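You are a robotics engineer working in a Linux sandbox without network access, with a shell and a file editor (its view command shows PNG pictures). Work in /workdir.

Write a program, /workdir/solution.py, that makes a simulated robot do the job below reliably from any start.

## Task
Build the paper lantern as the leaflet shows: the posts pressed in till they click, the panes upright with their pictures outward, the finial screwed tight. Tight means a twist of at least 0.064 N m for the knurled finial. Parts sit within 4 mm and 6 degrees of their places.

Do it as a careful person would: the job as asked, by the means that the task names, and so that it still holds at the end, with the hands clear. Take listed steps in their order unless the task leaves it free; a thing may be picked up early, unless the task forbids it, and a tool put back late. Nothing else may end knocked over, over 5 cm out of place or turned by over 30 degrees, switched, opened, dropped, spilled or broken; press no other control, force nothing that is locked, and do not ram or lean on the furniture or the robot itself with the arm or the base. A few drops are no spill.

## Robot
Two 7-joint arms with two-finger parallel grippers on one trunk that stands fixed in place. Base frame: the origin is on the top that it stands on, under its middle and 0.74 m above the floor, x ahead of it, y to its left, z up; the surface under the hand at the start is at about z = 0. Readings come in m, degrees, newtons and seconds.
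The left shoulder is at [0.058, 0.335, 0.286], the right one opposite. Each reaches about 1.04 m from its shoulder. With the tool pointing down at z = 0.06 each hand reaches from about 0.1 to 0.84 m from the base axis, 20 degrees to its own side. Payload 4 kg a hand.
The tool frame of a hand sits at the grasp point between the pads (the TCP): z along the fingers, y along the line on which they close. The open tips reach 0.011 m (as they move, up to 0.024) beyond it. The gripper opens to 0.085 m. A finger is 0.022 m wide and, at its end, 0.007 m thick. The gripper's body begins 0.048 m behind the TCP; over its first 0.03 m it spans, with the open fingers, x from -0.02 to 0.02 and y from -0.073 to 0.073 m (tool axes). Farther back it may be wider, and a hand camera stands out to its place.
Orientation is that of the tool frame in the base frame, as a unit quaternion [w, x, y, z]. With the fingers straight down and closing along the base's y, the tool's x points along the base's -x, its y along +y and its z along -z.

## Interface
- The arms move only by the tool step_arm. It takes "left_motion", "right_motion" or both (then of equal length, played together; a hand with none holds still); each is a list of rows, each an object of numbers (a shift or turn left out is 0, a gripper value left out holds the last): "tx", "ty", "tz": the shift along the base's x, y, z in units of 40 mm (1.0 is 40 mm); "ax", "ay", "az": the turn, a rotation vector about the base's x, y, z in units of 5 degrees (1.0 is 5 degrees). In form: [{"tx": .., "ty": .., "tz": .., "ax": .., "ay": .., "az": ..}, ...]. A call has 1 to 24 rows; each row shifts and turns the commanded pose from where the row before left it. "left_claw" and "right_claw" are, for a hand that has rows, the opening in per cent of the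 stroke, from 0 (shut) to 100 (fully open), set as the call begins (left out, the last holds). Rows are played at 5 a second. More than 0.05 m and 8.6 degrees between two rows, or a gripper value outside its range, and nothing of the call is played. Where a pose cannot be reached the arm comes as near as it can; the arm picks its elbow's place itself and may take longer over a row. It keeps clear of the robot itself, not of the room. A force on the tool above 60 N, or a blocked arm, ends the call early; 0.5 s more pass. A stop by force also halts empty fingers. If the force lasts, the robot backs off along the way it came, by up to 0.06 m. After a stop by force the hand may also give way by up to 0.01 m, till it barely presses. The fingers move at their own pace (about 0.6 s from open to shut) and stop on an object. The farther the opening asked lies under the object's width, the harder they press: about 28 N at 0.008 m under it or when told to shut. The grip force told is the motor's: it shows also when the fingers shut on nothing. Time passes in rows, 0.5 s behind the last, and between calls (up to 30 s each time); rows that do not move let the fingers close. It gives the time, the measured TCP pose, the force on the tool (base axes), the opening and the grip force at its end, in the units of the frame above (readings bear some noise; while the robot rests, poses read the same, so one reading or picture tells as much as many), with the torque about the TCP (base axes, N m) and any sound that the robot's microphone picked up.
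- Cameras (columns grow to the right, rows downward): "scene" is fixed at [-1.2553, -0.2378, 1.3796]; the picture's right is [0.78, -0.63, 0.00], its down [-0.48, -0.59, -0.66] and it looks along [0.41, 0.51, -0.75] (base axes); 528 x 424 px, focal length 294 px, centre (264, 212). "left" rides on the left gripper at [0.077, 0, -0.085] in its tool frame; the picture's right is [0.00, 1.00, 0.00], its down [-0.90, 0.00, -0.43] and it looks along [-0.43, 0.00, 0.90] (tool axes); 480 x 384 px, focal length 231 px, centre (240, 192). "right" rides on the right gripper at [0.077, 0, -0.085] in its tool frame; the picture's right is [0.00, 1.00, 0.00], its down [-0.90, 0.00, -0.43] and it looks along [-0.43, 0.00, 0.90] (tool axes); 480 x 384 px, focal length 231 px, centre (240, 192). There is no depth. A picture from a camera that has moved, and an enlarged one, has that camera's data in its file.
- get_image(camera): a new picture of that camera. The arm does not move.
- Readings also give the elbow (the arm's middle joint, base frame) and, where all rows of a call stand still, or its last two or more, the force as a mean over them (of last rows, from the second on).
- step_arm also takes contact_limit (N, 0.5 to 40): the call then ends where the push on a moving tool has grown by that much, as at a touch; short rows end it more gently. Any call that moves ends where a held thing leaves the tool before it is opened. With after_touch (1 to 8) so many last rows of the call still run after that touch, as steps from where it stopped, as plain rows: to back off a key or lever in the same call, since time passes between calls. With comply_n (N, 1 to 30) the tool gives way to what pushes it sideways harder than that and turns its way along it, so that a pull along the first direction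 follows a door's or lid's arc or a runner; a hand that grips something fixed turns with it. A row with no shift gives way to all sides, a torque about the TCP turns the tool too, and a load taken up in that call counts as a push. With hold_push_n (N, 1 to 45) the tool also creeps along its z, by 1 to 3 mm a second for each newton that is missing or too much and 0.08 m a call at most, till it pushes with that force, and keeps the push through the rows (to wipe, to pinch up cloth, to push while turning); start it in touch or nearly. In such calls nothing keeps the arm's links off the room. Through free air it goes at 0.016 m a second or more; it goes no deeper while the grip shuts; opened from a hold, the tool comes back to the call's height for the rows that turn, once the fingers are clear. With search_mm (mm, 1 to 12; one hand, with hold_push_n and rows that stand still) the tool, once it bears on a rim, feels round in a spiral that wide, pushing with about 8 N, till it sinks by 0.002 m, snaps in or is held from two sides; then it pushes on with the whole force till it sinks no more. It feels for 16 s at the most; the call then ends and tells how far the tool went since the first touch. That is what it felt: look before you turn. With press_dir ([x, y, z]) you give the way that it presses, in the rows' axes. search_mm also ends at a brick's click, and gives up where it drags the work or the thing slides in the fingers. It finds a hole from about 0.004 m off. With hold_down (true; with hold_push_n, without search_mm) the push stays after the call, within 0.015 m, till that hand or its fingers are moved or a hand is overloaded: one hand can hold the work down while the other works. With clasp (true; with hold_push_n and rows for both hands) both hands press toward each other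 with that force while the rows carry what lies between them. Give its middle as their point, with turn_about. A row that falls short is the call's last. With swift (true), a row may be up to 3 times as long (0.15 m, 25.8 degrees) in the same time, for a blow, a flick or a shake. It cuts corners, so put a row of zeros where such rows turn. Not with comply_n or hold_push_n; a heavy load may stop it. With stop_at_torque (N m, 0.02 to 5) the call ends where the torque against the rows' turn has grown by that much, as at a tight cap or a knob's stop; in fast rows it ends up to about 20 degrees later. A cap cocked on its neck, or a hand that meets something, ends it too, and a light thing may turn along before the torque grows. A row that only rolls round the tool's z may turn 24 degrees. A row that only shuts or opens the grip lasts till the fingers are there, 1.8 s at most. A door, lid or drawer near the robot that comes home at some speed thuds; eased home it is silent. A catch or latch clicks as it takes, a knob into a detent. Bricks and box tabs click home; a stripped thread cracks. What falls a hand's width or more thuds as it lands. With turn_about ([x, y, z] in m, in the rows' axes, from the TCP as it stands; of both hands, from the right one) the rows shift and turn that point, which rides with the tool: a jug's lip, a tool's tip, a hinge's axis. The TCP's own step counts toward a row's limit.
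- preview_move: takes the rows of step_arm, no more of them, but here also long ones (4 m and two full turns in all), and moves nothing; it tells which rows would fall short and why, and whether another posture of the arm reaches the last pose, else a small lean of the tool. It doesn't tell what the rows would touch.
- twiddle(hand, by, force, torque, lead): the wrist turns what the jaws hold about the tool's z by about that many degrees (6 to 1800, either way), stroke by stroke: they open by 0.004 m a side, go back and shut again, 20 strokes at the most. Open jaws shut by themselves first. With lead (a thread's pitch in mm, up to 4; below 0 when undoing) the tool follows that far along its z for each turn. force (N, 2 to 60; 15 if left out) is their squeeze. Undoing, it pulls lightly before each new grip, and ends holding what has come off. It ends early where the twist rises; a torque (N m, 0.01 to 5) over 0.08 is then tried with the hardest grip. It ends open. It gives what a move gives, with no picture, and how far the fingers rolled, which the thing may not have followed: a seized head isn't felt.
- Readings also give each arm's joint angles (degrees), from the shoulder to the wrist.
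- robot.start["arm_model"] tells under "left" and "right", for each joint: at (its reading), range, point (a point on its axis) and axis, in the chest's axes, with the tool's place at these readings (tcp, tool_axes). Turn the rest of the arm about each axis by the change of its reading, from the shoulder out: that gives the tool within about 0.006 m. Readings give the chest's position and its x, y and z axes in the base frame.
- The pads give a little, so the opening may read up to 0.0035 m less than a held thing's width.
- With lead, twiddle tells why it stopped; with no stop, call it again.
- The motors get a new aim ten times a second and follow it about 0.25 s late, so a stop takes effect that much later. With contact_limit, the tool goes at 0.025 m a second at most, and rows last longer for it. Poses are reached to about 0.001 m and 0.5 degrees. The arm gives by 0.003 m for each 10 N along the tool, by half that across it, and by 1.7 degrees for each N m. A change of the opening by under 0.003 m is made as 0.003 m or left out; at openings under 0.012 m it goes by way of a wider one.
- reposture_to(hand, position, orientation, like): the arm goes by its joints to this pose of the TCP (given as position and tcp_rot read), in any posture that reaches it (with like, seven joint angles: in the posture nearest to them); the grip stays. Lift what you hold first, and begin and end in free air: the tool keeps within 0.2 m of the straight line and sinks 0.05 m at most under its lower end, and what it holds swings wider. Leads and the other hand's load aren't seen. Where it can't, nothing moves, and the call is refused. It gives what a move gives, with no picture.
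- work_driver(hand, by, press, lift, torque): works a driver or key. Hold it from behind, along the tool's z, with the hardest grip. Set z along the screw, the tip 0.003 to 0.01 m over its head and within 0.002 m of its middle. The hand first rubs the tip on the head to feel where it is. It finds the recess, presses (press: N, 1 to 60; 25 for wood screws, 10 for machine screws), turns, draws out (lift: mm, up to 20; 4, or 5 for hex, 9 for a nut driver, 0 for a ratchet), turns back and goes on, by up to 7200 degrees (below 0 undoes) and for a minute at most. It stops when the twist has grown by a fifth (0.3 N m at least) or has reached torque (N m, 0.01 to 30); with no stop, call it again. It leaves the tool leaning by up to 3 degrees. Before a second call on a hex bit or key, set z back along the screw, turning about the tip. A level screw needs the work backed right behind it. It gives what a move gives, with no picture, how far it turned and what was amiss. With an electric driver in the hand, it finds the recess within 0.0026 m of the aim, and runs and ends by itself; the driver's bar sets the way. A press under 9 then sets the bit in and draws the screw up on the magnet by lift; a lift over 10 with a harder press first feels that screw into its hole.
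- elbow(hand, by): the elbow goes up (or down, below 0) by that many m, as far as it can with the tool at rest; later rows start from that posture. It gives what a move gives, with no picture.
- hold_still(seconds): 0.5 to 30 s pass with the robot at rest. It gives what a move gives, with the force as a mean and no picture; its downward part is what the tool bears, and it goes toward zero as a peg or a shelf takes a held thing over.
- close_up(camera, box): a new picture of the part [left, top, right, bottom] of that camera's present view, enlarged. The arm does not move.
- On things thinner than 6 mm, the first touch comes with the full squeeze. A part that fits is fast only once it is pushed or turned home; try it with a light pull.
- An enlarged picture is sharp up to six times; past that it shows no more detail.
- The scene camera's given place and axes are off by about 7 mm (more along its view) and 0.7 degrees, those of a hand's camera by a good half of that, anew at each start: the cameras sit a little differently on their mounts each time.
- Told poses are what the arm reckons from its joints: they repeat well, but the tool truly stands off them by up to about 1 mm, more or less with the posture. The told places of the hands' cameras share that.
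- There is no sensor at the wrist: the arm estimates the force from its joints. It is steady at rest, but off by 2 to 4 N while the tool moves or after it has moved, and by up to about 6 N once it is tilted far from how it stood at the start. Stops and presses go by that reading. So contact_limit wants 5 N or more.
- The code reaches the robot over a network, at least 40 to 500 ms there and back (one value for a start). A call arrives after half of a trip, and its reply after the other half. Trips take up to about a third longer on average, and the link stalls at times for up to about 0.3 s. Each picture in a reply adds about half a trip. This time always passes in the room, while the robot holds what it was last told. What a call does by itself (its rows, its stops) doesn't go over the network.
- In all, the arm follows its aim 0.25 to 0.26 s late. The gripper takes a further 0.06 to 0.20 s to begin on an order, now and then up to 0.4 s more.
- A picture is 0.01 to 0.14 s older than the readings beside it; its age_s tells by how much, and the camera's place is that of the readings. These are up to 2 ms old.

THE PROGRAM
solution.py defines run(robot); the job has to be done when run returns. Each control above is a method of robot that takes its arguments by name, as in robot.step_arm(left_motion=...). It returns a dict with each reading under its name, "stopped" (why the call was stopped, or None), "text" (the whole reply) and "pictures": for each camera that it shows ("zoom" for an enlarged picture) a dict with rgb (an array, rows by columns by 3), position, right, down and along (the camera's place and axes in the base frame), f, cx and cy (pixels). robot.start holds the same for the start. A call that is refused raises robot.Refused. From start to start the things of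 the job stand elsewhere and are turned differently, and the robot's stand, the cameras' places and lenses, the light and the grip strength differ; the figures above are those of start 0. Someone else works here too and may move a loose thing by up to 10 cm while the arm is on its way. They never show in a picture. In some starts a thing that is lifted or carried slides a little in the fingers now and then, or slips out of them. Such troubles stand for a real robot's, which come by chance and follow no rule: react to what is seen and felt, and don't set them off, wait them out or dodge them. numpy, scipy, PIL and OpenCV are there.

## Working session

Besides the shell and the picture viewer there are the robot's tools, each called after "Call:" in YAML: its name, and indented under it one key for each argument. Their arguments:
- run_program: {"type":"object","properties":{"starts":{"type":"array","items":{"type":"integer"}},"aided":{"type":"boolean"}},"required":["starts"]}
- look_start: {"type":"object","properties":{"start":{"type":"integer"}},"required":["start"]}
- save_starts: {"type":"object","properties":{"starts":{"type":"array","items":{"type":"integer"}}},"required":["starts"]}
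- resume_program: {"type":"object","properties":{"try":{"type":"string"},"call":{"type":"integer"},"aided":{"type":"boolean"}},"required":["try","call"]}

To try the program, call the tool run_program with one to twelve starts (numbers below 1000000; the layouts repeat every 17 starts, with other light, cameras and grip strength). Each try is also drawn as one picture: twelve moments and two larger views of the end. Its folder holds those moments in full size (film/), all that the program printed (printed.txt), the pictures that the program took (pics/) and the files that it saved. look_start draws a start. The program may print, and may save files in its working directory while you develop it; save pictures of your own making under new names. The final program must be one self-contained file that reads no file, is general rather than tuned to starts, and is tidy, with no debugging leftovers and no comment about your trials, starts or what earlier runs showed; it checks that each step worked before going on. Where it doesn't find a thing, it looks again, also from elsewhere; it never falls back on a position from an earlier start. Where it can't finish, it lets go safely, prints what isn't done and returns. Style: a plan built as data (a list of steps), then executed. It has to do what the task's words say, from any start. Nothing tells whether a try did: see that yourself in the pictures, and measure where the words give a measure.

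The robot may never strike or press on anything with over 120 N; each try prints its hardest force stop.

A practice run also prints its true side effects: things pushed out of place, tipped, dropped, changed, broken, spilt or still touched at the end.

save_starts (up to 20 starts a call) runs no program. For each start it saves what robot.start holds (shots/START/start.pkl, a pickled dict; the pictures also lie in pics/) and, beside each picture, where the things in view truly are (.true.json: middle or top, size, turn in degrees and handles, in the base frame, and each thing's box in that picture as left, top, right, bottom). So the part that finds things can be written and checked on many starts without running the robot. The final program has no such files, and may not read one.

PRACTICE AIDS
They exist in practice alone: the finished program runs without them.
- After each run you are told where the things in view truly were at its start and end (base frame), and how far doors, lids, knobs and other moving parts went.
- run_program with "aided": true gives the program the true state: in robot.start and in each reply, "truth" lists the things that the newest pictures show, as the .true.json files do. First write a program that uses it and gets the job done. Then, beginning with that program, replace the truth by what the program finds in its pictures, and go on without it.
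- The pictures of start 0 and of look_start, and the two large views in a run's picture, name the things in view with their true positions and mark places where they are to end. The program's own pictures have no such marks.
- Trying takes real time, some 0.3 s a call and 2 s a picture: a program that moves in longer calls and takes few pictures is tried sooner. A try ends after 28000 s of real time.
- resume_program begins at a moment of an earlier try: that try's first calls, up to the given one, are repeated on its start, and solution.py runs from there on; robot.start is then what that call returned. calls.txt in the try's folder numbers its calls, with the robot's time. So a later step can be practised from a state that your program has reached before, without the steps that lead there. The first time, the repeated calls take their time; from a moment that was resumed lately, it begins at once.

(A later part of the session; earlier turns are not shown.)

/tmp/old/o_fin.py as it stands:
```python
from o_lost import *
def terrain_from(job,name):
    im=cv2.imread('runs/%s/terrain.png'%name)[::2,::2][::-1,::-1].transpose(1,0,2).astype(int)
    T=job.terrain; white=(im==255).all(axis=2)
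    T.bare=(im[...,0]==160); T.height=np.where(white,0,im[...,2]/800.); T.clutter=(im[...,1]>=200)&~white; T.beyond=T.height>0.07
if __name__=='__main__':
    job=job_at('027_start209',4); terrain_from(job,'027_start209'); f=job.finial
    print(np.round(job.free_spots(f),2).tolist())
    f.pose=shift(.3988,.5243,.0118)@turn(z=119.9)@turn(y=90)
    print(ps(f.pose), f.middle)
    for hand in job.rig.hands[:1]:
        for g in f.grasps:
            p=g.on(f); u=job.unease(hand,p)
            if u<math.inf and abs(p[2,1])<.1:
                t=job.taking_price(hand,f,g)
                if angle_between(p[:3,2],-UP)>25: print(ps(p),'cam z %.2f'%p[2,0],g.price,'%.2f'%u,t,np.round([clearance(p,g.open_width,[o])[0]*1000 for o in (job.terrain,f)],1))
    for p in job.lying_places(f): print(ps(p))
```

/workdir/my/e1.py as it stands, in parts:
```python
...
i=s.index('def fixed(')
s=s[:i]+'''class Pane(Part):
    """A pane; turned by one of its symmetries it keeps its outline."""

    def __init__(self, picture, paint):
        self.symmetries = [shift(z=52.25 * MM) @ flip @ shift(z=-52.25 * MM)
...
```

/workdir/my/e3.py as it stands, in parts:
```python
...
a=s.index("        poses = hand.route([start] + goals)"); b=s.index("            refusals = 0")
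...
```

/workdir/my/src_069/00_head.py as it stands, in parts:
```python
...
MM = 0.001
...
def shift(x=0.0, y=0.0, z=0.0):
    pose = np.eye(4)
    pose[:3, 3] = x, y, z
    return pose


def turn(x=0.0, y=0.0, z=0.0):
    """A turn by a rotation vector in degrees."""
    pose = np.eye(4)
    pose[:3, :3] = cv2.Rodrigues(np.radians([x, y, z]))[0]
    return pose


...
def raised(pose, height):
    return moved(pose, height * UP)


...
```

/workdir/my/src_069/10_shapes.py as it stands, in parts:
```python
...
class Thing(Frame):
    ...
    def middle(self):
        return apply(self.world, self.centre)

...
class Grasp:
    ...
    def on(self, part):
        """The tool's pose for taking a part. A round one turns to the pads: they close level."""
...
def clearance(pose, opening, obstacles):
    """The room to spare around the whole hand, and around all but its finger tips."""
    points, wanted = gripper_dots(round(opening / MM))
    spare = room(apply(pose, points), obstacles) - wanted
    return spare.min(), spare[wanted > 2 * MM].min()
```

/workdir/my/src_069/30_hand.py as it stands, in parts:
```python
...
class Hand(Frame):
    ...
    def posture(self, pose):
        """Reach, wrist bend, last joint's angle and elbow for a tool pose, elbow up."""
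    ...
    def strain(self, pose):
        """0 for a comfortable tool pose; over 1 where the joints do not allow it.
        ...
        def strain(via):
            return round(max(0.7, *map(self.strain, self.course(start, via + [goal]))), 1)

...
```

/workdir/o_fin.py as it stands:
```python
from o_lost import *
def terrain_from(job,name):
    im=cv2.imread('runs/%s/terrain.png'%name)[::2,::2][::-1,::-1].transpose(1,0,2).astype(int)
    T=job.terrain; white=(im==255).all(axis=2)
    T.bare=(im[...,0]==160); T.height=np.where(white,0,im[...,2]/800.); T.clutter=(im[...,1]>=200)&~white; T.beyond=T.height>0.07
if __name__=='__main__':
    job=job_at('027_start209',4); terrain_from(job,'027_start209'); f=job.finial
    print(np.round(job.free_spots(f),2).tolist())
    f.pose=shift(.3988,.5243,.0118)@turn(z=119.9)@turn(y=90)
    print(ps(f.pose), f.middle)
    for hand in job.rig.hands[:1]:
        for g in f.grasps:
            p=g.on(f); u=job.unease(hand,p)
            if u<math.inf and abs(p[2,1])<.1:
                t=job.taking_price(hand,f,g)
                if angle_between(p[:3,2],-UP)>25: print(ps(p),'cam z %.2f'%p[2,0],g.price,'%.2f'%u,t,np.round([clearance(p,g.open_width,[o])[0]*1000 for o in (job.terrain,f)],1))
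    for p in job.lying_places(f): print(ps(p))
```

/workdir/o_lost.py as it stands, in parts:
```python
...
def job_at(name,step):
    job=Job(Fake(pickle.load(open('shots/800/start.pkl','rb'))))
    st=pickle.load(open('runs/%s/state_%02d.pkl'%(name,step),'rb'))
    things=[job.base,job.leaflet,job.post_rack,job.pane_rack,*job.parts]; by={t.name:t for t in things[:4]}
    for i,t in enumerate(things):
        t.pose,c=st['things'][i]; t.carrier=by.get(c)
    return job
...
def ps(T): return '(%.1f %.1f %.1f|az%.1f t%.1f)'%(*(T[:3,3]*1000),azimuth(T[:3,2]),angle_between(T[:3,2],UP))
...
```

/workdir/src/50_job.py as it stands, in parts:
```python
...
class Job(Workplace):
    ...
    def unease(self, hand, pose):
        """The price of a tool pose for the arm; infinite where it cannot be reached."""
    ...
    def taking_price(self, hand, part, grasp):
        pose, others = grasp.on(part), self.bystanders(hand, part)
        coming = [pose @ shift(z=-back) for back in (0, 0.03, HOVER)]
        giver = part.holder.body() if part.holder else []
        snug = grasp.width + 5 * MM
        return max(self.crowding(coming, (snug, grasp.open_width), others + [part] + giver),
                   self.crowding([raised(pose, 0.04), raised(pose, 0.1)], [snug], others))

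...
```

```bash
cd /workdir && cat o_lost.py | head -40; cat > o_flat.py <<'E'
from o_fin import *
name='074_start361'
job=job_at(name,14); terrain_from(job,name); p=job.panes['star']; p.carrier=None; p.askew=True; p.doubtful=True
for z,t in((-.0006,89.7),(-.0001,89.8),(.0012,90)):
    p.pose=shift(.376,.5163,z)@turn(z=-150.5)@turn(y=t)
    print('pose',ps(p.pose),p.middle.round(4))
    for hand in job.rig.hands:
        for g in p.passing:
            if g.width<.07: continue
            T=g.on(p); u=job.unease(hand,T)
            if T[2,2]<-.9:
                print(hand.name,ps(T),'strain %.2f %.2f'%(hand.strain(T),hand.strain(raised(T,.1))),np.round(hand.posture(T)[:3],2),'u %.2f'%u,job.taking_price(hand,p,g),np.round([clearance(T,o_,[o])[0]*1000 for o in (job.terrain,p) for o_ in (g.width+5*MM,g.open_width)],1))
E
PYTHONPATH=. python3 o_flat.py; grep -n "" runs/074_start361/log.txt | sed -n 770,800p | cut -c1-260
```

```text
# offline cases of dropped parts
import glob,pickle,numpy as np,cv2,time,sys,re,os,json
exec(''.join(open(f).read() for f in sorted(glob.glob('src/*.py'))))
import off
class Fake:
    class Refused(Exception): pass
    def __init__(s,start): s.start=start
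def job_at(name,step):
    job=Job(Fake(pickle.load(open('shots/800/start.pkl','rb'))))
    st=pickle.load(open('runs/%s/state_%02d.pkl'%(name,step),'rb'))
    things=[job.base,job.leaflet,job.post_rack,job.pane_rack,*job.parts]; by={t.name:t for t in things[:4]}
    for i,t in enumerate(things):
        t.pose,c=st['things'][i]; t.carrier=by.get(c)
    return job
def views_of(name,ns):
    r=off.Run(name); out=[]
    for n in ns:
        v=r.view(n); out.append(View(off.picture(r.pic[n]),Frame(v.lens.pose),[fixed('g',gripper(v.opening),v.tool)],v.table_tint))
    return out,r
def sheet(views,thing,others,name='my/a.png'):
    ims=[]
    for v in views:
        im=v.rgb[...,::-1].astype(np.uint8).copy(); o=Outline(v,thing,others,3*MM)
        if o.count:
            for p,w in zip(o.pixels,o.match(.4*MM)[1]):
                x,y=np.rint(p).astype(int); im[y:y+2,x:x+2]=(0,255,0) if w>.2 else (255,0,255)
        ims.append(im)
    return ims
def ps(T): return '(%.1f %.1f %.1f|az%.1f t%.1f)'%(*(T[:3,3]*1000),azimuth(T[:3,2]),angle_between(T[:3,2],UP))
if __name__=='__main__':
    for name in('023_start156','023_start157','023_start161','023_start162','023_start163'):
        r=off.Run(name); L=open(r.dir+'/log.txt').read().split('\n')
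        print(name,[(l.split()[1:5],l.split()[-1]) for l in L if l.startswith('STEP')][-2:],[(n,os.path.basename(f)[4]) for n,f in r.pic.items()][-26:] if name!='023_start161' else [(n,os.path.basename(f)[4]) for n,f in r.pic.items() if 380<n<450])
    for name,ns,pts in(('023_start157',[215],[]),):
        pass
770:   grasp star pane left pick (342.9 497.3 12.7|y29.6 t179.8) strain 0.88 place (342.9 497.3 112.7|y29.6 t179.8) strain 0.00 cpu0.1
771:      #860 t1214.2 step l n9 {'left_claw': 100.0} P[330.3, 459.6, 114.2] F[0.0, -0.7, -1.3] w85.3/0 J-49,24,-36,125,28,42,27 
772:      #861 t1216.5 step l n9 {'left_claw': 100.0} P[343.3, 497.3, 83.6] F[-0.7, 0.4, -0.8] w85.3/0 J-45,26,-19,126,16,30,-16 
773:   fit122 t1216 star pane 0.95 (375.8 517.0 1.1|y-0.4 t90.1) | star [-0.4,0.7,1.0,0,-0.3,0.1] cpu0.0
774:      #864 t1218.0 step l n3  P[342.1, 497.7, 59.0] F[-0.6, 0.9, -1.0] w85.3/0 J-43,30,-16,127,19,26,-18 
775:      #865 t1220.8 step l n10 {'contact_limit': 9.0} P[342.4, 498.0, 14.0] F[-1.0, 1.8, -1.6] w85.3/0 J-38,37,-10,128,22,17,-20 
776:   home_in [ 0.1  0.1 -0.2] -> [ 0.1  0.1 -0.2] ang 0.19
777:   fit123 t1221 star pane 0.93 (375.4 517.2 1.6|y-66.2 t90.0) | star [-0.4,0.3,0.6,-0.1,0,0] cpu0.0
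778:      #867 t1222.3 step l n3 {'contact_limit': 5.0} P[342.8, 498.1, 10.8] F[-1.2, 1.1, -0.7] w85.3/0 J-38,37,-10,129,22,16,-20 stopped in row 3 (left hand): the force on the tool changed by as much as was asked; the commanded pose now lies on the row's lin
779:      #868 t1224.1 step l n4 {'left_claw': 88.2} P[343.2, 498.4, 13.5] F[-0.3, 1.4, 6.5] w78.8/18 J-38,37,-10,129,22,16,-20 
780:      #870 t1225.8 step l n5  P[342.3, 497.9, 41.4] F[-1.7, 0.5, -2.1] w78.8/18 J-41,32,-13,128,20,22,-18 
781:  > present left t1226
782:      #872 t1228.6 step l n9  P[394.2, 178.2, 199.5] F[-1.1, 0.7, 1.1] w75.7/0 J-18,24,-25,110,-22,58,-62 heard: thud | stopped in row 9 (left hand): the held thing left the tool; the commanded pose is now the measured one
783:   TROUBLE t1229 the star pane has left the fingers
784:      #874 t1230.9 step l n6 {'left_claw': 100.0} P[269.1, 331.1, 208.9] F[0.1, 1.1, -0.9] w85.3/0 J-31,1,-17,128,-10,60,-41 
785:      #877 t1233.8 step l n9 {'left_claw': 100.0} P[289.3, 218.3, 208.9] F[0.8, 0.9, -0.2] w85.3/0 J-8,12,-36,117,4,65,-22 
786:      #878 t1235.3 step l n5 {'left_claw': 100.0} P[300.5, 162.0, 209.3] F[-1.0, 1.3, -0.8] w85.3/0 J1,20,-45,110,14,68,-12 
787:   fit124 t1235 pane rack 0.96 (213.6 234.9 0.1|y5.0 t0.0) | pane [0.1,0.5,0.1,0,0,0] cpu0.0
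788:      #881 t1237.8 step l n7 {'left_claw': 100.0} P[385.2, 235.2, 240.2] F[1.0, -0.5, -0.5] w85.3/0 J-8,30,-30,90,5,88,-24 
789:   fit125 t1238  |  cpu0.0
790:      #884 t1240.1 step l n5 {'left_claw': 100.0} P[477.4, 127.8, 294.1] F[-0.9, 0.8, -0.6] w85.3/0 J3,26,-37,80,16,78,-20 
791:      #887 t1243.0 step l n9 {'left_claw': 100.0} P[385.9, 95.5, 293.3] F[0.1, -0.1, 0.6] w85.3/0 J-4,22,-57,92,19,76,32 
792:      #888 t1244.7 step l n5 {'left_claw': 100.0} P[339.4, 78.8, 293.8] F[-0.7, 0.2, 0.1] w85.3/0 J-7,22,-68,96,22,76,55 
793:   track126 t1245 star pane 0.12 (553.4 347.4 5.7|y-3.4 t92.7) [501. 345.   3.] r0.22 views 2 call 889 cpu1.6 true [([0.38, 0.163, 0.001], 90)]
794:      #891 t1249.9 step l n13 {'left_claw': 100.0} P[352.6, 149.5, 293.3] F[-0.5, 0.8, 0.2] w85.3/0 J-8,10,-46,102,8,71,-8 
795:      #892 t1253.1 step l n13 {'left_claw': 100.0} P[365.9, 220.9, 293.6] F[1.3, 0.1, -0.9] w85.3/0 J-8,5,-30,104,3,71,-78 
796:      #893 t1255.1 step l n7 {'left_claw': 100.0} P[372.0, 255.4, 293.4] F[1.2, -1.6, 0.6] w85.3/0 J-9,4,-24,105,2,71,-115 
797:      #896 t1258.0 step l n9 {'left_claw': 100.0} P[462.0, 222.2, 293.5] F[-1.8, 0.7, -0.7] w85.3/0 J-11,19,-35,90,11,74,-66 
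798:   track127 t1258 star pane 0.10 (549.9 345.1 2.6|y134.3 t88.7) [498. 344.   4.] r0.22 views 4 call 897 cpu2.4 true [([0.38, 0.163, 0.001], 90)]
799:      #899 t1263.2 step l n9  P[370.1, 570.5, 420.1] F[-1.1, -0.6, -1.7] w85.3/0 J-47,10,-13,74,4,94,-56 
800:      #901 t1264.6 step l n3 {'left_claw': 100.0} P[299.9, 520.1, 419.2] F[-0.2, -0.5, -0.7] w85.3/0 J-49,-2,-12,88,1,93,-52 Traceback (most recent call last):
  File "/workdir/o_flat.py", line 1, in <module>
    from o_fin import *
  File "/workdir/o_fin.py", line 1, in <module>
    from o_lost import *
  File "/workdir/o_lost.py", line 2, in <module>
    import glob,pickle,numpy as np,cv2,time,sys,re,os,json
ModuleNotFoundError: No module named 'cv2'
```

```bash
cd /workdir && python3 o_flat.py
```

```text
pose (376.0 516.3 -0.6|az-150.5 t89.7) [ 3.305e-01  4.906e-01 -3.000e-04]
left (330.6 490.6 12.4|az-150.5 t179.7) strain 0.97 0.05 [ 0.31 12.8   0.66] u inf inf [-0.1  0.2 -0.1  0.2]
left (342.8 497.5 12.3|az-150.5 t179.7) strain 0.88 0.00 [ 0.33 14.75  0.63] u 1.00 inf [-0.2  0.1 -0.2  0.1]
left (318.4 483.7 12.5|az-150.5 t179.7) strain 1.05 0.09 [ 0.3  10.8   0.69] u inf inf [-0.1  0.2 -0.1  0.2]
left (355.0 504.4 12.3|az-150.5 t179.7) strain 0.80 0.00 [ 0.34 16.66  0.61] u 0.89 inf [-0.3  0.  -0.3  0. ]
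left (306.2 476.8 12.6|az-150.5 t179.7) strain 1.14 0.13 [0.29 8.73 0.72] u inf 0.0 [0.  0.3 0.  0.3]
left (330.6 490.6 12.4|az-150.5 t179.7) strain 1.17 1.17 [   0.31   12.8  -179.34] u inf inf [-0.1  0.2 -0.1  0.2]
left (342.8 497.5 12.3|az-150.5 t179.7) strain 1.17 1.17 [   0.33   14.75 -179.37] u inf inf [-0.2  0.1 -0.2  0.1]
left (318.4 483.7 12.5|az-150.5 t179.7) strain 1.17 1.17 [   0.3    10.8  -179.31] u inf inf [-0.1  0.2 -0.1  0.2]
left (355.0 504.4 12.3|az-150.5 t179.7) strain 1.17 1.17 [   0.34   16.66 -179.39] u inf inf [-0.3  0.  -0.3  0. ]
left (306.2 476.8 12.6|az-150.5 t179.7) strain 1.17 1.17 [   0.29    8.73 -179.28] u inf 0.0 [0.  0.3 0.  0.3]
right (330.6 490.6 12.4|az-150.5 t179.7) strain 2.94 3.07 [  0.87  91.12 -42.46] u inf inf [-0.1  0.2 -0.1  0.2]
right (342.8 497.5 12.3|az-150.5 t179.7) strain 3.07 3.20 [  0.88  91.11 -41.85] u inf inf [-0.2  0.1 -0.2  0.1]
right (318.4 483.7 12.5|az-150.5 t179.7) strain 2.81 2.94 [  0.86  91.13 -43.09] u inf inf [-0.1  0.2 -0.1  0.2]
right (355.0 504.4 12.3|az-150.5 t179.7) strain 3.21 3.33 [  0.89  91.1  -41.24] u inf inf [-0.3  0.  -0.3  0. ]
right (306.2 476.8 12.6|az-150.5 t179.7) strain 2.68 2.81 [  0.85  91.14 -43.74] u inf 0.0 [0.  0.3 0.  0.3]
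right (330.6 490.6 12.4|az-150.5 t179.7) strain 2.94 3.07 [  0.87  91.12 137.54] u inf inf [-0.1  0.2 -0.1  0.2]
right (342.8 497.5 12.3|az-150.5 t179.7) strain 3.07 3.20 [  0.88  91.11 138.15] u inf inf [-0.2  0.1 -0.2  0.1]
right (318.4 483.7 12.5|az-150.5 t179.7) strain 2.81 2.94 [  0.86  91.13 136.91] u inf inf [-0.1  0.2 -0.1  0.2]
right (355.0 504.4 12.3|az-150.5 t179.7) strain 3.21 3.33 [  0.89  91.1  138.76] u inf inf [-0.3  0.  -0.3  0. ]
right (306.2 476.8 12.6|az-150.5 t179.7) strain 2.68 2.81 [  0.85  91.14 136.26] u inf 0.0 [0.  0.3 0.  0.3]
pose (376.0 516.3 -0.1|az-150.5 t89.8) [3.305e-01 4.906e-01 1.000e-04]
left (330.6 490.6 12.8|az-150.5 t179.8) strain 0.97 0.05 [ 0.31 12.7   0.66] u inf 0.0 [0.3 0.6 0.3 0.6]
left (342.7 497.5 12.8|az-150.5 t179.8) strain 0.88 0.00 [ 0.33 14.66  0.64] u 1.00 0.0 [0.2 0.5 0.2 0.5]
left (318.4 483.7 12.9|az-150.5 t179.8) strain 1.06 0.09 [ 0.3  10.69  0.69] u inf 0.0 [0.3 0.6 0.3 0.6]
left (354.9 504.4 12.7|az-150.5 t179.8) strain 0.80 0.00 [ 0.34 16.57  0.61] u 0.89 0.0 [0.2 0.5 0.2 0.5]
left (306.2 476.8 12.9|az-150.5 t179.8) strain 1.15 0.13 [0.29 8.62 0.72] u inf 0.0 [0.4 0.7 0.4 0.7]
left (330.6 490.6 12.8|az-150.5 t179.8) strain 1.17 1.17 [   0.31   12.7  -179.34] u inf 0.0 [0.3 0.6 0.3 0.6]
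left (342.7 497.5 12.8|az-150.5 t179.8) strain 1.17 1.17 [   0.33   14.66 -179.36] u inf 0.0 [0.2 0.5 0.2 0.5]
left (318.4 483.7 12.9|az-150.5 t179.8) strain 1.17 1.17 [   0.3    10.69 -179.31] u inf 0.0 [0.3 0.6 0.3 0.6]
left (354.9 504.4 12.7|az-150.5 t179.8) strain 1.17 1.17 [   0.34   16.57 -179.39] u inf 0.0 [0.2 0.5 0.2 0.5]
left (306.2 476.8 12.9|az-150.5 t179.8) strain 1.17 1.17 [   0.29    8.62 -179.28] u inf 0.0 [0.4 0.7 0.4 0.7]
right (330.6 490.6 12.8|az-150.5 t179.8) strain 2.93 3.06 [  0.87  91.07 -42.49] u inf 0.0 [0.3 0.6 0.3 0.6]
right (342.7 497.5 12.8|az-150.5 t179.8) strain 3.07 3.19 [  0.88  91.06 -41.87] u inf 0.0 [0.2 0.5 0.2 0.5]
right (318.4 483.7 12.9|az-150.5 t179.8) strain 2.80 2.93 [  0.86  91.08 -43.12] u inf 0.0 [0.3 0.6 0.3 0.6]
right (354.9 504.4 12.7|az-150.5 t179.8) strain 3.20 3.32 [  0.89  91.05 -41.27] u inf 0.0 [0.2 0.5 0.2 0.5]
right (306.2 476.8 12.9|az-150.5 t179.8) strain 2.67 2.80 [  0.85  91.09 -43.76] u inf 0.0 [0.4 0.7 0.4 0.7]
right (330.6 490.6 12.8|az-150.5 t179.8) strain 2.93 3.06 [  0.87  91.07 137.51] u inf 0.0 [0.3 0.6 0.3 0.6]
right (342.7 497.5 12.8|az-150.5 t179.8) strain 3.07 3.19 [  0.88  91.06 138.13] u inf 0.0 [0.2 0.5 0.2 0.5]
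right (318.4 483.7 12.9|az-150.5 t179.8) strain 2.80 2.93 [  0.86  91.08 136.88] u inf 0.0 [0.3 0.6 0.3 0.6]
right (354.9 504.4 12.7|az-150.5 t179.8) strain 3.20 3.32 [  0.89  91.05 138.73] u inf 0.0 [0.2 0.5 0.2 0.5]
right (306.2 476.8 12.9|az-150.5 t179.8) strain 2.67 2.80 [  0.85  91.09 136.24] u inf 0.0 [0.4 0.7 0.4 0.7]
pose (376.0 516.3 1.2|az-150.5 t90.0) [0.3305 0.4906 0.0012]
left (330.5 490.6 13.9|az-150.5 t180.0) strain 0.98 0.05 [ 0.31 12.57  0.68] u inf 0.0 [1.4 1.7 1.2 1.7]
left (342.7 497.5 13.9|az-150.5 t180.0) strain 0.89 0.00 [ 0.33 14.53  0.65] u 1.01 0.0 [1.4 1.7 1.2 1.7]
left (318.3 483.7 13.9|az-150.5 t180.0) strain 1.06 0.09 [ 0.3  10.56  0.71] u inf 0.0 [1.4 1.7 1.2 1.7]
left (354.9 504.4 13.9|az-150.5 t180.0) strain 0.81 0.00 [ 0.34 16.44  0.62] u 0.90 0.0 [1.4 1.7 1.2 1.7]
left (306.2 476.8 13.9|az-150.5 t180.0) strain 1.15 0.14 [0.28 8.48 0.75] u inf 0.0 [1.4 1.7 1.2 1.7]
left (330.5 490.6 13.9|az74.5 t180.0) strain 1.17 1.17 [   0.31   12.57 -179.32] u inf 0.0 [1.4 1.7 1.2 1.7]
left (342.7 497.5 13.9|az74.5 t180.0) strain 1.17 1.17 [   0.33   14.53 -179.35] u inf 0.0 [1.4 1.7 1.2 1.7]
left (318.3 483.7 13.9|az74.5 t180.0) strain 1.17 1.17 [   0.3    10.56 -179.29] u inf 0.0 [1.4 1.7 1.2 1.7]
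left (354.9 504.4 13.9|az74.5 t180.0) strain 1.17 1.17 [   0.34   16.44 -179.38] u inf 0.0 [1.4 1.7 1.2 1.7]
left (306.2 476.8 13.9|az74.5 t180.0) strain 1.17 1.17 [   0.28    8.48 -179.25] u inf 0.0 [1.4 1.7 1.2 1.7]
right (330.5 490.6 13.9|az-150.5 t180.0) strain 2.92 3.05 [  0.87  91.   -42.53] u inf 0.0 [1.4 1.7 1.2 1.7]
right (342.7 497.5 13.9|az-150.5 t180.0) strain 3.06 3.18 [  0.88  90.99 -41.92] u inf 0.0 [1.4 1.7 1.2 1.7]
right (318.3 483.7 13.9|az-150.5 t180.0) strain 2.79 2.92 [  0.86  91.01 -43.17] u inf 0.0 [1.4 1.7 1.2 1.7]
right (354.9 504.4 13.9|az-150.5 t180.0) strain 3.19 3.32 [  0.89  90.98 -41.31] u inf 0.0 [1.4 1.7 1.2 1.7]
right (306.2 476.8 13.9|az-150.5 t180.0) strain 2.66 2.79 [  0.85  91.01 -43.81] u inf 0.0 [1.4 1.7 1.2 1.7]
right (330.5 490.6 13.9|az74.5 t180.0) strain 2.92 3.05 [  0.87  91.   137.47] u inf 0.0 [1.4 1.7 1.2 1.7]
right (342.7 497.5 13.9|az74.5 t180.0) strain 3.06 3.18 [  0.88  90.99 138.08] u inf 0.0 [1.4 1.7 1.2 1.7]
right (318.3 483.7 13.9|az74.5 t180.0) strain 2.79 2.92 [  0.86  91.01 136.83] u inf 0.0 [1.4 1.7 1.2 1.7]
right (354.9 504.4 13.9|az74.5 t180.0) strain 3.19 3.32 [  0.89  90.98 138.69] u inf 0.0 [1.4 1.7 1.2 1.7]
right (306.2 476.8 13.9|az74.5 t180.0) strain 2.66 2.79 [  0.85  91.01 136.19] u inf 0.0 [1.4 1.7 1.2 1.7]
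```

```bash
cd /workdir && python3 - <<'E'
import cv2,numpy as np
ims=[cv2.imread(f) for f in('runs/074_start361/fits/105.jpg','runs/074_start361/fits/127.jpg','runs/074_start364/fits/096.jpg')]
print([i.shape for i in ims])
w=max(i.shape[1] for i in ims)
cv2.imwrite('my/a.png',np.vstack([np.pad(i,((0,0),(0,w-i.shape[1]),(0,0))) for i in ims]))
E
sed -n 1,541p src/20_sight.py
```

```text
[(384, 1920, 3), (384, 1920, 3), (384, 1920, 3)]
# ---------------------------------------------------------------- pictures

# Ranges of hue (degrees; red is 0, yellow -75), saturation and lightness (logarithmic; the
# table's lightness is 0), after the table's own colour has corrected the camera's cast.
PAINTS = {
    "table": ((125, 160), (0.15, 0.36), (-0.8, 0.5)),
    "brown": ((-50, -8), (0.09, 0.5), (-1.8, 0.45)),
    "dark wood": ((-60, 0), (0.06, 0.8), (-3.0, 0.25)),
    "light wood": ((-88, -49), (0.18, 0.6), (-0.7, 0.9)),
    "orange": ((-60, -28), (0.38, 1.1), (-1.0, 0.7)),
    "wood": ((-85, -5), (0.08, 1.1), (-3.0, 0.9)),
    "brass": ((-105, -58), (0.16, 2.5), (-3.0, 0.9)),
    "yellow": ((-95, -60), (0.52, 2.5), (-1.5, 0.9)),
    "red": ((-22, 16), (0.42, 2.0), (-1.6, 0.3)),
    "green": ((-175, -112), (0.18, 1.5), (-1.7, 0.4)),
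    "blue": ((88, 124), (0.27, 1.5), (-1.7, 0.2)),
    "white": ((-360, 360), (-1, 0.13), (0.22, 2.0)),
    "paper": ((-360, 360), (-1, 0.15), (-0.45, 2.0)),
}
PANE_PAINTS = {"house": "yellow", "moon": "blue", "tree": "green", "star": "red"}
TABLE_CHROMA = np.array([-0.19, 0.14])
CLIPPED = 249


def told_camera(picture):
    """The camera's pose as the robot reckons it: x right, y down, z along the view."""
    pose = shift(*picture["position"])
    axes = np.column_stack([picture["right"], picture["down"], picture["along"]])
    pose[:3, :3] = Rotation.from_matrix(axes).as_matrix()
    return pose


def tint(rgb, expected):
    """Red and blue against green, and lightness, all as logarithms.

    An overexposed channel is taken to be as bright as suits the expected red and blue.
    """
    logs, ideal = np.log(rgb + 8.0), np.array([expected[0], 0.0, expected[1]], np.float32)
    clipped = rgb > CLIPPED
    clipped &= ~clipped.all(axis=-1, keepdims=True)
    logs = np.where(clipped, (logs - ideal).max(axis=-1, keepdims=True) + ideal, logs)
    red, green, blue = np.moveaxis(logs, -1, 0)
    return np.stack([red - green, blue - green, (red + green + blue) / 3], axis=-1)


def within(value, limits, softness):
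    return expit((value - limits[0]) / softness) * expit((limits[1] - value) / softness)


class View(Frame):
    """A picture with the pose of its camera and the parts of the robot that are in the way."""

    def __init__(self, picture, lens, robot_parts, table_tint=None):
        super().__init__(told_camera(picture))
        self.lens, self.robot_parts = lens, robot_parts
        self.rgb = picture["rgb"].astype(np.float32)
        self.size = np.array(self.rgb.shape[1::-1])
        self.focal = picture["f"]
        self.centre = np.array([picture["cx"], picture["cy"]]) - 0.5
        self.table_tint = self.gauge_table(table_tint)
        self.maps = {}

    @property
    def camera(self):
        return self.world @ self.lens.pose

    @property
    def eye(self):
        return self.camera[:3, 3]

    def project(self, points):
        """The pixels and the depths of points."""
        local = apply(inverse(self.camera), points)
        depth = np.maximum(local[..., 2], 1e-3)
        return local[..., :2] / depth[..., None] * self.focal + self.centre, depth

    def rays(self, pixels):
        """The directions of pixels, each of depth 1."""
        flat = (pixels - self.centre) / self.focal
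        return np.concatenate([flat, np.ones_like(flat[..., :1])], axis=-1) @ self.camera[:3, :3].T

    def coarse_rays(self, step=4):
        return self.rays(np.dstack(np.meshgrid(*(np.arange(step / 2, n, step) for n in self.size))))

    def shows(self, pixels, border=0):
        return ((pixels >= border) & (pixels <= self.size - 1 - border)).all(axis=-1)

    def gauge_table(self, known):
        """The table's tint: at first the commonest bluish one nearby, later its lightness anew."""
        tints = tint(cv2.blur(self.rgb, (3, 3))[2::4, 2::4], TABLE_CHROMA).reshape(-1, 3)
        if known is None:
            rays = self.coarse_rays().reshape(-1, 3)
            ground = self.eye + rays * self.eye[2] / np.maximum(-rays[:, 2:], 1e-6)
            ours = np.linalg.norm(ground - WORK_CENTRE, axis=1) < 0.42
            bluish = tints[ours & (tints[:, 2] > 3.6) & (tints[:, 1] > tints[:, 0] + 0.05)]
            counts, *edges = np.histogram2d(bluish[:, 0], bluish[:, 1], 60, [[-0.6, 0.6]] * 2)
            peak = np.unravel_index(cv2.GaussianBlur(counts, (3, 3), 0).argmax(), counts.shape)
            chroma = [edges[0][peak[0]] + 0.01, edges[1][peak[1]] + 0.01]
            known = np.array([*chroma, np.median(bluish[:, 2])])
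        alike = tints[(np.abs(tints - known) < [0.05, 0.05, 0.6]).all(axis=1)]
        if len(alike) < 0.08 * len(tints):
            return known
        return np.array([*known[:2], np.percentile(alike[:, 2], 60)])

    def likeness(self, rgb, paint):
        """From 0 to 1, how well colours match a paint."""
        hues, saturations, lights = PAINTS[paint]
        cast, hue = self.table_tint - [*TABLE_CHROMA, 0], math.radians(np.mean(hues))
        typical = np.clip(1.7 * saturations[0], 0, None) * np.array([math.cos(hue), math.sin(hue)])
        red, blue, light = np.moveaxis(tint(rgb, typical + cast[:2]) - cast, -1, 0)
        match = (within(np.degrees(np.arctan2(blue, red)), hues, 2.5)
                 * within(np.hypot(red, blue), saturations, 0.018) * within(light, lights, 0.05))
        glaring = self.table_tint[2] > math.log(170)
        if paint in ("white", "paper") or (paint == "light wood" and glaring):
            match = np.maximum(match, expit((rgb.min(axis=-1) - 232) / 4))
        return match

    def map(self, paint):
        if paint not in self.maps:
            smooth = cv2.GaussianBlur(self.rgb, (0, 0), 0.6)
            self.maps[paint] = self.likeness(smooth, paint).astype(np.float32)
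        return self.maps[paint]

    def depth_map(self, things):
        """How far the view is free of the robot and the things, at a quarter of the size."""
        if "robot" not in self.maps:
            rays = self.coarse_rays()
            self.maps["robot"] = np.min([p.entry(self.eye, rays) for p in self.robot_parts], axis=0)
        depths = [thing.entry(self.eye, self.coarse_rays()) for thing in things]
        nearest = np.min(depths + [self.maps["robot"]], axis=0)
        return cv2.erode(np.minimum(nearest, 9.0).astype(np.float32), np.ones((2, 2), np.uint8))


def sample(image, pixels):
    """The image between its pixels; pixels is a table of (column, row) pairs."""
    return cv2.remap(image, pixels.astype(np.float32), None, cv2.INTER_LINEAR,
                     borderMode=cv2.BORDER_REPLICATE)


def evidence(views, depths, paint, points):
    """How much a table of points shows the paint in the views, and whether any view sees them."""
    total, seen = np.zeros(points.shape[:-1]), np.zeros(points.shape[:-1])
    for view, free in zip(views, depths):
        pixels, depth = view.project(points)
        visible = view.shows(pixels) & (sample(free, (pixels - 2) / 4) > depth - 4 * MM)
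        total += visible * sample(view.map(paint), pixels)
        seen += visible
    return total / np.maximum(seen, 1), np.minimum(seen, 1)


def coverage(view, points, paint, others):
    """The share of the visible points that show a paint, and the share that is visible.

    Without a paint, those points count that stand out as much paler than the rest.
    """
    pixels, depth = view.project(points)
    visible = view.shows(pixels)
    for thing in view.robot_parts + list(others):
        visible &= thing.entry(view.eye, view.rays(pixels)) > depth - 1 * MM
    if not visible.any():
        return 0.0, 0.0
    if paint:
        return sample(view.map(paint), pixels[None, visible]).mean(), visible.mean()
    paleness = sample(view.rgb, pixels[None, visible]).min(axis=-1)
    return np.mean(paleness > 1.6 * np.percentile(paleness, 20) + 15), visible.mean()


def face_shares(thing, paint, views, others):
    """For each view the coverage of a thing's upper middle, and a weight signed by the side."""
    grid = itertools.product([0], np.linspace(-0.7, 0.7, 9), np.linspace(0.35, 0.9, 9))
    points = apply(thing.world, np.array(list(grid)) * thing.corners.max(0))
    others = [other for other in others if other is not thing]
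    shares, visible = np.transpose([coverage(view, points, paint, others) for view in views])
    frontal = np.array([unit(view.eye - thing.middle) @ thing.world[:3, 0] for view in views])
    return shares, visible * (frontal ** 3 if thing.paint in PANE_PAINTS.values() else 1.0)


def search(views, thing, rest, centre, radius, others):
    """The best place, by colour, for a thing that rests in a given way; and its score up to 1.

    The thing is cut into a few level slices. Within a slice the views should agree on its
    paint, and around it on another one, best on the table's.
    """
    body = [solid for solid in thing.solids if solid.paint == thing.paint]
    corners = apply(rest, np.vstack([solid.corners for solid in body]))
    span = np.linalg.norm(corners[:, :2], axis=1).max()
    step = float(np.clip(span / 22, 2 * MM, 8 * MM))

    def plane(half):
        count = math.ceil(half / step)
        return np.dstack(np.meshgrid(*[np.arange(-count, count + 1) * step] * 2, [0.0]))

    grid, patch = plane(radius + span) + centre * [1, 1, 0], plane(span + 5 * step)

    def cut(z, yaw):
        local = apply(inverse(turn(z=yaw) @ rest), patch + z * UP)
        return np.float32(np.min([solid.distance(local) for solid in body], axis=0) < 0.3 * step)

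    low, high = corners[:, 2].min(), corners[:, 2].max()
    areas = {z: cut(z, 10).sum() for z in low + (high - low) * np.array([0.1, 0.5, 0.9])}
    depths = [view.depth_map(others) for view in views]
    bare = 0.6 if apply(rest, thing.corners)[:, 2].min() < 3 * MM else 0.0
    slices = {}
    for z in (z for z in areas if areas[z] > 0.8 * max(areas.values())):
        paint, seen = evidence(views, depths, thing.paint, grid + z * UP)
        table, _ = evidence(views, depths, "table", grid + z * UP)
        not_table = bare * (0.7 + 0.3 * seen - table) ** 2
        slices[z] = np.float32(paint ** 2), np.float32(np.maximum(paint ** 2, not_table))
    near = np.linalg.norm(grid[..., :2] - centre[:2], axis=-1) <= radius
    period = thing.period if rest[2, 2] > 0.9 else 360.0
    best = (None, -1.0)
    for yaw in np.arange(0, period, np.clip(math.degrees(1.5 * step / span), 3, 15)):
        score = 0.0
        for z, (inner, outer) in slices.items():
            inside = cut(z, yaw)
            away = cv2.distanceTransform(np.uint8(1 - inside), cv2.DIST_L2, 3)
            around = np.float32((away > 1.5) & (away < 4.5))
            score = (score + cv2.filter2D(inner, -1, inside / inside.sum())
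                     - cv2.filter2D(outer, -1, around / around.sum()))
        score = np.where(near, score / len(slices), -1.0)
        peak = np.unravel_index(score.argmax(), score.shape)
        if score[peak] > best[1]:
            best = shift(*grid[peak]) @ turn(z=yaw) @ rest, float(score[peak])
    return best


def novelty(view, things):
    """From 0 to 1, how unlike each pixel is to the rest of the surface that it should show."""
    rays = view.coarse_rays(3)
    depth = view.eye[2] / np.maximum(-rays[..., 2], 1e-6)
    surfaces = np.zeros(depth.shape, np.float32)
    solids = [placed(solid, thing.world)
              for thing in things for solid in thing.solids + thing.marks]
    for index, solid in enumerate(solids, 1):
        entry = solid.entry(view.eye, rays)
        nearer = entry < depth
        depth[nearer] = entry[nearer]
        top = view.eye[2] + entry[nearer] * rays[nearer, 2] > solid.corners[:, 2].max() - 0.1 * MM
        surfaces[nearer] = 2 * index + top
    surfaces = cv2.resize(surfaces, tuple(view.size), interpolation=cv2.INTER_NEAREST)
    tints = tint(cv2.GaussianBlur(view.rgb, (0, 0), 0.6), (0.0, 0.0))
    result = 1 - view.map("table")
    for surface in np.unique(surfaces[surfaces > 0]):
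        colours = tints[surfaces == surface]
        away = (colours - np.median(colours, axis=0)) / [0.2, 0.25, 0.6]
        result[surfaces == surface] = 1 - np.exp(-(away ** 2).sum(axis=1))
    return np.maximum(result, relief(tints[..., 2], surfaces, view.focal / np.median(depth)))


def relief(lightness, surfaces, scale):
    """From 0 to 1, where a level top, which should be smooth, shows edges close together."""
    def brush(width):
        size = 2 * min(round(width * scale / 2), 20) + 1
        return cv2.getStructuringElement(cv2.MORPH_ELLIPSE, (size, size))

    slope = np.hypot(*np.gradient(cv2.GaussianBlur(lightness, (0, 0), 0.7)))
    border = cv2.morphologyEx(surfaces, cv2.MORPH_GRADIENT, brush(7 * MM)) > 0
    edges = expit(8 * (slope / (0.012 + 2 * np.median(slope)) - 1)) * (surfaces % 2) * ~border
    return cv2.morphologyEx(np.float32(edges), cv2.MORPH_CLOSE, brush(10 * MM))


class Stray:
    """The search, near a point, for a part that may lie in any attitude on any known thing."""

    def __init__(self, views, part, centre, radius, others, allowed):
        self.part, self.chance = part, np.random.default_rng(0)
        self.step = max(radius / 55, 1.5 * MM)
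        ticks = np.arange(-radius, radius, self.step)
        axes = np.meshgrid(ticks + centre[0], ticks + centre[1], [0.0], indexing="ij")
        ground = np.stack(axes, axis=-1)
        self.origin, sky = ground[0, 0, 0], centre + 100 * UP
        depths = [np.minimum(thing.entry(sky, ground[:, :, 0] - sky), 1) for thing in others]
        self.floor = cv2.erode(sky[2] * (1 - np.min(depths, axis=0)), np.ones((3, 3)))
        grid = ground + np.arange(0, 0.2, self.step)[:, None] * UP
        free = grid[..., 2] > self.floor[..., None] - 2 * self.step
        free &= allowed(ground[:, :, 0])[..., None]
        self.volumes = self.carve(views, grid, free, others)
        self.dots = np.vstack([solid.dots(8 * MM) for solid in part.solids]) - part.centre
        self.dots = self.chance.permutation(self.dots)[:160]
        self.probes = {paint: self.probe(paint) for paint in self.volumes}

    def carve(self, views, grid, free, others):
        """For each of the part's paints, where in space all views show it as something new."""
        paints = dict.fromkeys(solid.paint for solid in self.part.solids if solid.paint)
        table = grid.reshape(len(grid), -1, 3)
        logs, count = np.zeros((len(paints), *table.shape[:2])), np.zeros(table.shape[:2])
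        for view in views:
            pixels, depth = view.project(table)
            seen = sample(view.depth_map(others), (pixels - 2) / 4) > depth - 8 * MM
            seen &= view.shows(pixels)
            new, count = novelty(view, others), count + seen
            blur = max(0.6, 1.2 * MM * view.focal / np.median(depth))
            for index, paint in enumerate(paints):
                fresh = cv2.GaussianBlur(new * view.map(paint), (0, 0), blur)
                logs[index] += seen * np.log(0.02 + sample(fresh, pixels))
        volumes = np.exp((logs + np.log(0.1) * 0.3) / (count + 0.3)) * np.minimum(count / 2, 1) ** 2
        return {paint: gaussian_filter(np.float32(volume.reshape(free.shape) * free), 0.5)
                for paint, volume in zip(paints, volumes)}

    def probe(self, paint):
        """Points within the part's solid of a paint, and points around it."""
        solid = next(solid for solid in self.part.solids if solid.paint == paint)
        middle = (solid.corners.min(0) + solid.corners.max(0)) / 2
        rim = self.chance.permutation(solid.dots(4 * MM))[:40] - middle
        outward = rim / np.abs(rim).max(axis=0)
        inside = rim - np.clip(rim * self.chance.uniform(0.2, 0.7, (len(rim), 1)), -8 * MM, 8 * MM)
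        return np.array([inside, rim + 4 * MM * outward]) + middle - self.part.centre

    def cells(self, places, turns, points):
        """Where points of the part lie in the grid, for many poses; axis first."""
        turned = (turns.as_matrix() @ points.T).transpose(1, 0, 2)
        return (turned + (places - self.origin).T[..., None]) / self.step

    def floor_at(self, cells):
        x, y = np.rint(cells[:2]).astype(int).clip(0, len(self.floor) - 1)
        return self.floor[x, y]

    def landed(self, places, turns):
        """The places raised or lowered until the part touches what is under it."""
        cells = self.cells(places, turns, self.dots)
        return places + (self.floor_at(cells) - cells[2] * self.step).max(axis=1)[:, None] * UP

    def scores(self, places, turns):
        """How well the volumes show the part in many poses; lying low counts for a little."""
        heights = places[:, 2] - self.floor_at((places - self.origin).T / self.step)
        total = -2 * heights.clip(0, 0.03)
        for paint, volume in self.volumes.items():
            probes = [self.cells(places, turns, points) for points in self.probes[paint]]
            inside, around = (map_coordinates(volume, p, order=1).mean(axis=1) for p in probes)
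            total += (inside - 0.5 * around) * (1.0 if paint == self.part.paint else 0.3)
        return total

    def score(self, pose):
        return self.scores(apply(pose, [self.part.centre]), Rotation.from_matrix([pose[:3, :3]]))[0]

    def poses(self, count):
        """The best poses that differ from each other, found by a random search."""
        part, chance, tries = self.part, self.chance, 16000
        weights = np.float64(self.volumes[part.paint]) ** 2 + 1e-12
        cells = chance.choice(weights.size, tries, p=weights.ravel() / weights.sum())
        places = self.origin + self.step * np.transpose(np.unravel_index(cells, weights.shape))
        rests = np.array(part.rests)[chance.integers(len(part.rests), size=tries // 2), :3, :3]
        yaws = Rotation.from_rotvec(chance.uniform(0, 2 * np.pi, (len(rests), 1)) * UP)
        level = (yaws * Rotation.from_matrix(rests)).as_quat()
        turns = Rotation.from_quat(np.vstack([level, chance.normal(size=level.shape)]))
        places = self.landed(places, turns)
        best = np.argsort(-self.scores(places, turns))[:300]
        places, turns = places[best], turns[best]
        scores = self.scores(places, turns)
        for width in np.geomspace(0.2, 0.02, 80):
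            spins = chance.normal(0, width, places.shape)
            spins[:, :2] *= chance.integers(2, size=(len(spins), 1))
            new_turns = Rotation.from_rotvec(spins) * turns
            steps = chance.normal(0, width * part.radius / 2, places.shape)
            new_places = self.landed(places + steps, new_turns)
            new_scores = self.scores(new_places, new_turns)
            better = (new_scores > scores)[:, None]
            places, scores = np.where(better, new_places, places), np.maximum(new_scores, scores)
            turns = Rotation.from_quat(np.where(better, new_turns.as_quat(), turns.as_quat()))
        ends = self.cells(places, turns, part.radius * np.array([UP, -UP])) * self.step
        poses = []
        while len(poses) < count and scores.max() > 0.02:
            index = scores.argmax()
            spin = turns[int(index)].as_rotvec(degrees=True)
            poses.append(shift(*places[index]) @ turn(*spin) @ shift(*-part.centre))
            scores[np.linalg.norm(ends - ends[:, [index]], axis=0).max(axis=1) < 8 * MM] = 0
        return poses


class Outline:
    """Points on a thing's outline in one view, and the edges that the picture has near them."""

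    def __init__(self, view, thing, others, reach):
        self.view, self.thing = view, thing
        self.points, self.normals, paints = self.trace(others)
        self.count = len(self.points)
        if not self.count:
            return
        self.pixels, depth = view.project(apply(thing.world, self.points))
        self.scale = view.focal / np.median(depth)
        self.stride = max(1.0, reach * self.scale / 30)
        self.half = math.ceil(reach * self.scale / self.stride) + 2
        self.strength, self.offsets = self.scan(paints)

    def trace(self, others):
        """Visible points along the outline, with their outward directions in the picture."""
        view, pose = self.view, self.thing.world
        found = []
        for solid in self.thing.solids + self.thing.marks:
            ends = solid.outline(apply(inverse(pose), view.eye))
            pixels, depth = view.project(apply(pose, ends))
            run = pixels[:, 1] - pixels[:, 0]
            lengths = np.linalg.norm(run, axis=1) * (depth.min(axis=1) > 0.02)
            spacing = max(2.5, min(lengths.sum(), 1500) / 130)
            along = np.arange(spacing / 2, lengths.sum(), spacing)
            edge = np.searchsorted(np.cumsum(lengths), along)
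            share = 1 - (np.cumsum(lengths)[edge] - along) / lengths[edge]
            points = ends[edge, 0] + share[:, None] * (ends[edge, 1] - ends[edge, 0])
            normals = unit(run[edge, ::-1] * [1, -1])
            inward = view.project(apply(pose, solid.corners.mean(0)))[0] - pixels[edge, 0]
            normals *= -np.sign((normals * inward).sum(axis=1, keepdims=True))
            found.append((points, normals, np.full(len(points), solid.paint or "")))
        points, normals, paints = map(np.concatenate, zip(*found))
        pixels, depth = view.project(apply(pose, points))
        keep = view.shows(pixels, 4)
        beside = view.rays(pixels + normals * (0.4 * MM * view.focal / depth)[:, None])
        for other in view.robot_parts + others + [self.thing]:
            keep &= other.entry(view.eye, beside) > depth - 1.5 * MM
        for solid in self.thing.solids:
            behind = solid.entry(apply(inverse(pose), view.eye), beside @ pose[:3, :3]) < np.inf
            keep &= ~(behind & (paints == solid.paint))
        return points[keep], normals[keep], paints[keep]

    def scan(self, paints):
        """Strength and exact offset of the edges across each point, step by step."""
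        steps = np.arange(-self.half - 4, self.half + 5) * self.stride
        line = self.pixels[:, None] + steps[:, None] * self.normals[:, None]
        aside = self.normals[:, None, ::-1] * [1, -1]
        image = cv2.GaussianBlur(self.view.rgb, (0, 0), 0.55 * self.stride)
        colours = np.mean([sample(image, line + k * aside) for k in (-1, 0, 1)], axis=0)
        slope = np.linalg.norm(colours[:, 2:] - colours[:, :-2], axis=-1)
        before, slope, after = slope[:, 2:-4], slope[:, 3:-3], slope[:, 4:-2]
        contrast = slope / (colours[:, 4:-4].mean(axis=-1) + 40)
        crest = slope >= np.maximum(before, after)
        strength = contrast ** 2 / (contrast ** 2 + 0.12 ** 2) * crest
        for paint in set(paints) - {""}:
            like = self.view.likeness(colours[paints == paint], paint)
            inner = np.maximum(like[:, 1:-7], like[:, 2:-6])
            outer = np.minimum(like[:, 7:-1], like[:, 8:])
            strength[paints == paint] *= (0.25 + 0.75 * inner) * (1 - 0.55 * outer)
        strength[paints == ""] *= 0.7
        strength *= self.view.shows(line[:, 4:-4], 2)
        bend = np.maximum(2 * slope - before - after, 1e-6)
        return strength, steps[4:-4] + self.stride * np.clip((after - before) / bend / 2, -0.5, 0.5)

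    def motion(self):
        """How far each point has moved outward since it was traced, in pixels."""
        pixels, _ = self.view.project(apply(self.thing.world, self.points))
        return ((pixels - self.pixels) * self.normals).sum(axis=1)

    def gain(self, motions, slack):
        """The edge strength that each of several motions would come to lie on."""
        width = math.hypot(0.8, slack * self.scale / self.stride)
        kernel = np.exp(-0.5 * (np.arange(-12, 13) / width) ** 2)
        table = np.max([k * np.roll(np.pad(self.strength, ((0, 0), (12, 12))), i - 12, axis=1)
                        for i, k in enumerate(kernel)], axis=0)
        index = np.rint(motions / self.stride).astype(int) + self.half + 12
        return table[np.arange(self.count), index.clip(0, table.shape[1] - 1)].sum(axis=1)

    def match(self, slack):
        """For each point the way to its edge, in pixels, and the trust in that edge."""
        misses = self.offsets - self.motion()[:, None]
        trust = self.strength * np.exp(-0.5 * (misses / math.hypot(0.8, slack * self.scale)) ** 2)
        best = np.arange(self.count), trust.argmax(axis=1)
        return misses[best], trust[best]


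class Unknown:
    """A frame whose pose is open by a spread (3 in mm, 3 in degrees) about a pivot.

    The first, rough search for edges ranges over roam times that spread.
    """

    def __init__(self, frame, spread, pivot=None, roam=1.0):
        self.frame, self.start, self.roam = frame, frame.pose, roam
        self.pivot = shift(*frame.pose[:3, 3]) if pivot is None else pivot
        self.spread = np.array(spread, float)
        self.set(np.zeros(6))

    def set(self, value):
        """Moves the frame; the value counts in spreads."""
        self.value, change = value, value * self.spread
        self.frame.pose = (self.pivot @ shift(*change[:3] * MM) @ turn(*change[3:])
                           @ inverse(self.pivot) @ self.start)

    def slopes(self, outlines):
        """How the outlines' points move with each of the six values."""
        def motion():
            return np.concatenate([outline.motion() for outline in outlines])
        value, now, columns = self.value, motion(), []
        for nudge in np.eye(6) * 0.01:
            self.set(value + nudge)
            columns.append((motion() - now) / 0.01 if nudge @ self.spread else 0 * now)
        self.set(value)
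        return np.column_stack(columns)


def scatter(outlines, unknown, slack):
    """Tries many values of an unknown and keeps the one that puts the outlines on most edges."""
    chance = np.random.default_rng(0)
    slopes = np.split(unknown.slopes(outlines), np.cumsum([o.count for o in outlines])[:-1])
    movers = [(outline, slope * unknown.roam) for outline, slope in zip(outlines, slopes)
              if np.abs(slope).max() * unknown.roam > 0.7]
    if not movers:
        return
    best, weight = np.zeros(6), 0.004 * sum(outline.count for outline, _ in movers)
    for width, count in ((1.1, 2500), (0.35, 600), (0.12, 300)):
        steps = np.vstack([np.zeros(6), chance.normal(0, width, (count, 6))])
        tries = best + steps * (unknown.spread > 0)
        gains = sum(o.gain(o.motion() + tries @ slope.T, slack) for o, slope in movers)
        doubt = weight * ((tries + unknown.value / unknown.roam) ** 2).sum(axis=1)
        best = tries[(gains - doubt).argmax()]
    unknown.set(unknown.value + best * unknown.roam)


def fit(views, things, unknowns, others=(), reach=6 * MM, slack=0.8 * MM):
    """Adjusts the unknowns until the things' outlines lie on the edges in the views.

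    Gives for each thing the share of its visible outline that found an edge.
    """
    def trace(span):
        everything = list(dict.fromkeys([*things, *others]))
        found = [Outline(view, thing, [t for t in everything if t is not thing], span)
                 for view in views for thing in things]
        return [outline for outline in found if outline.count >= 4]

    outlines = trace(reach)
    for unknown in unknowns if outlines else ():
        scatter(outlines, unknown, slack)
    for slacks in ((1.5 * slack, slack), (slack, slack / 2, slack / 3)):
        outlines = trace(4 * slack)
        if not outlines:
            break
        slopes = np.hstack([unknown.slopes(outlines) for unknown in unknowns])
        noise = [max(1.0, o.count / 16) * (0.1 + (0.15 * MM * o.scale) ** 2) for o in outlines]
        variance = np.repeat(noise, [o.count for o in outlines])
        for now in slacks:
            misses, trust = map(np.concatenate, zip(*(outline.match(now) for outline in outlines)))
            weighted = slopes.T * trust / variance
            values = np.concatenate([unknown.value for unknown in unknowns])
            stiffness = weighted @ slopes + np.eye(len(values))
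            values = values + np.linalg.solve(stiffness, weighted @ misses - values)
            for unknown, value in zip(unknowns, values.reshape(-1, 6)):
                unknown.set(value)
    support = {}
    for thing in things:
        trust = np.concatenate([[]] + [o.match(slack / 2)[1] for o in outlines if o.thing is thing])
        support[thing] = float((trust > 0.2).sum() / (len(trust) + 6))
    return support
```

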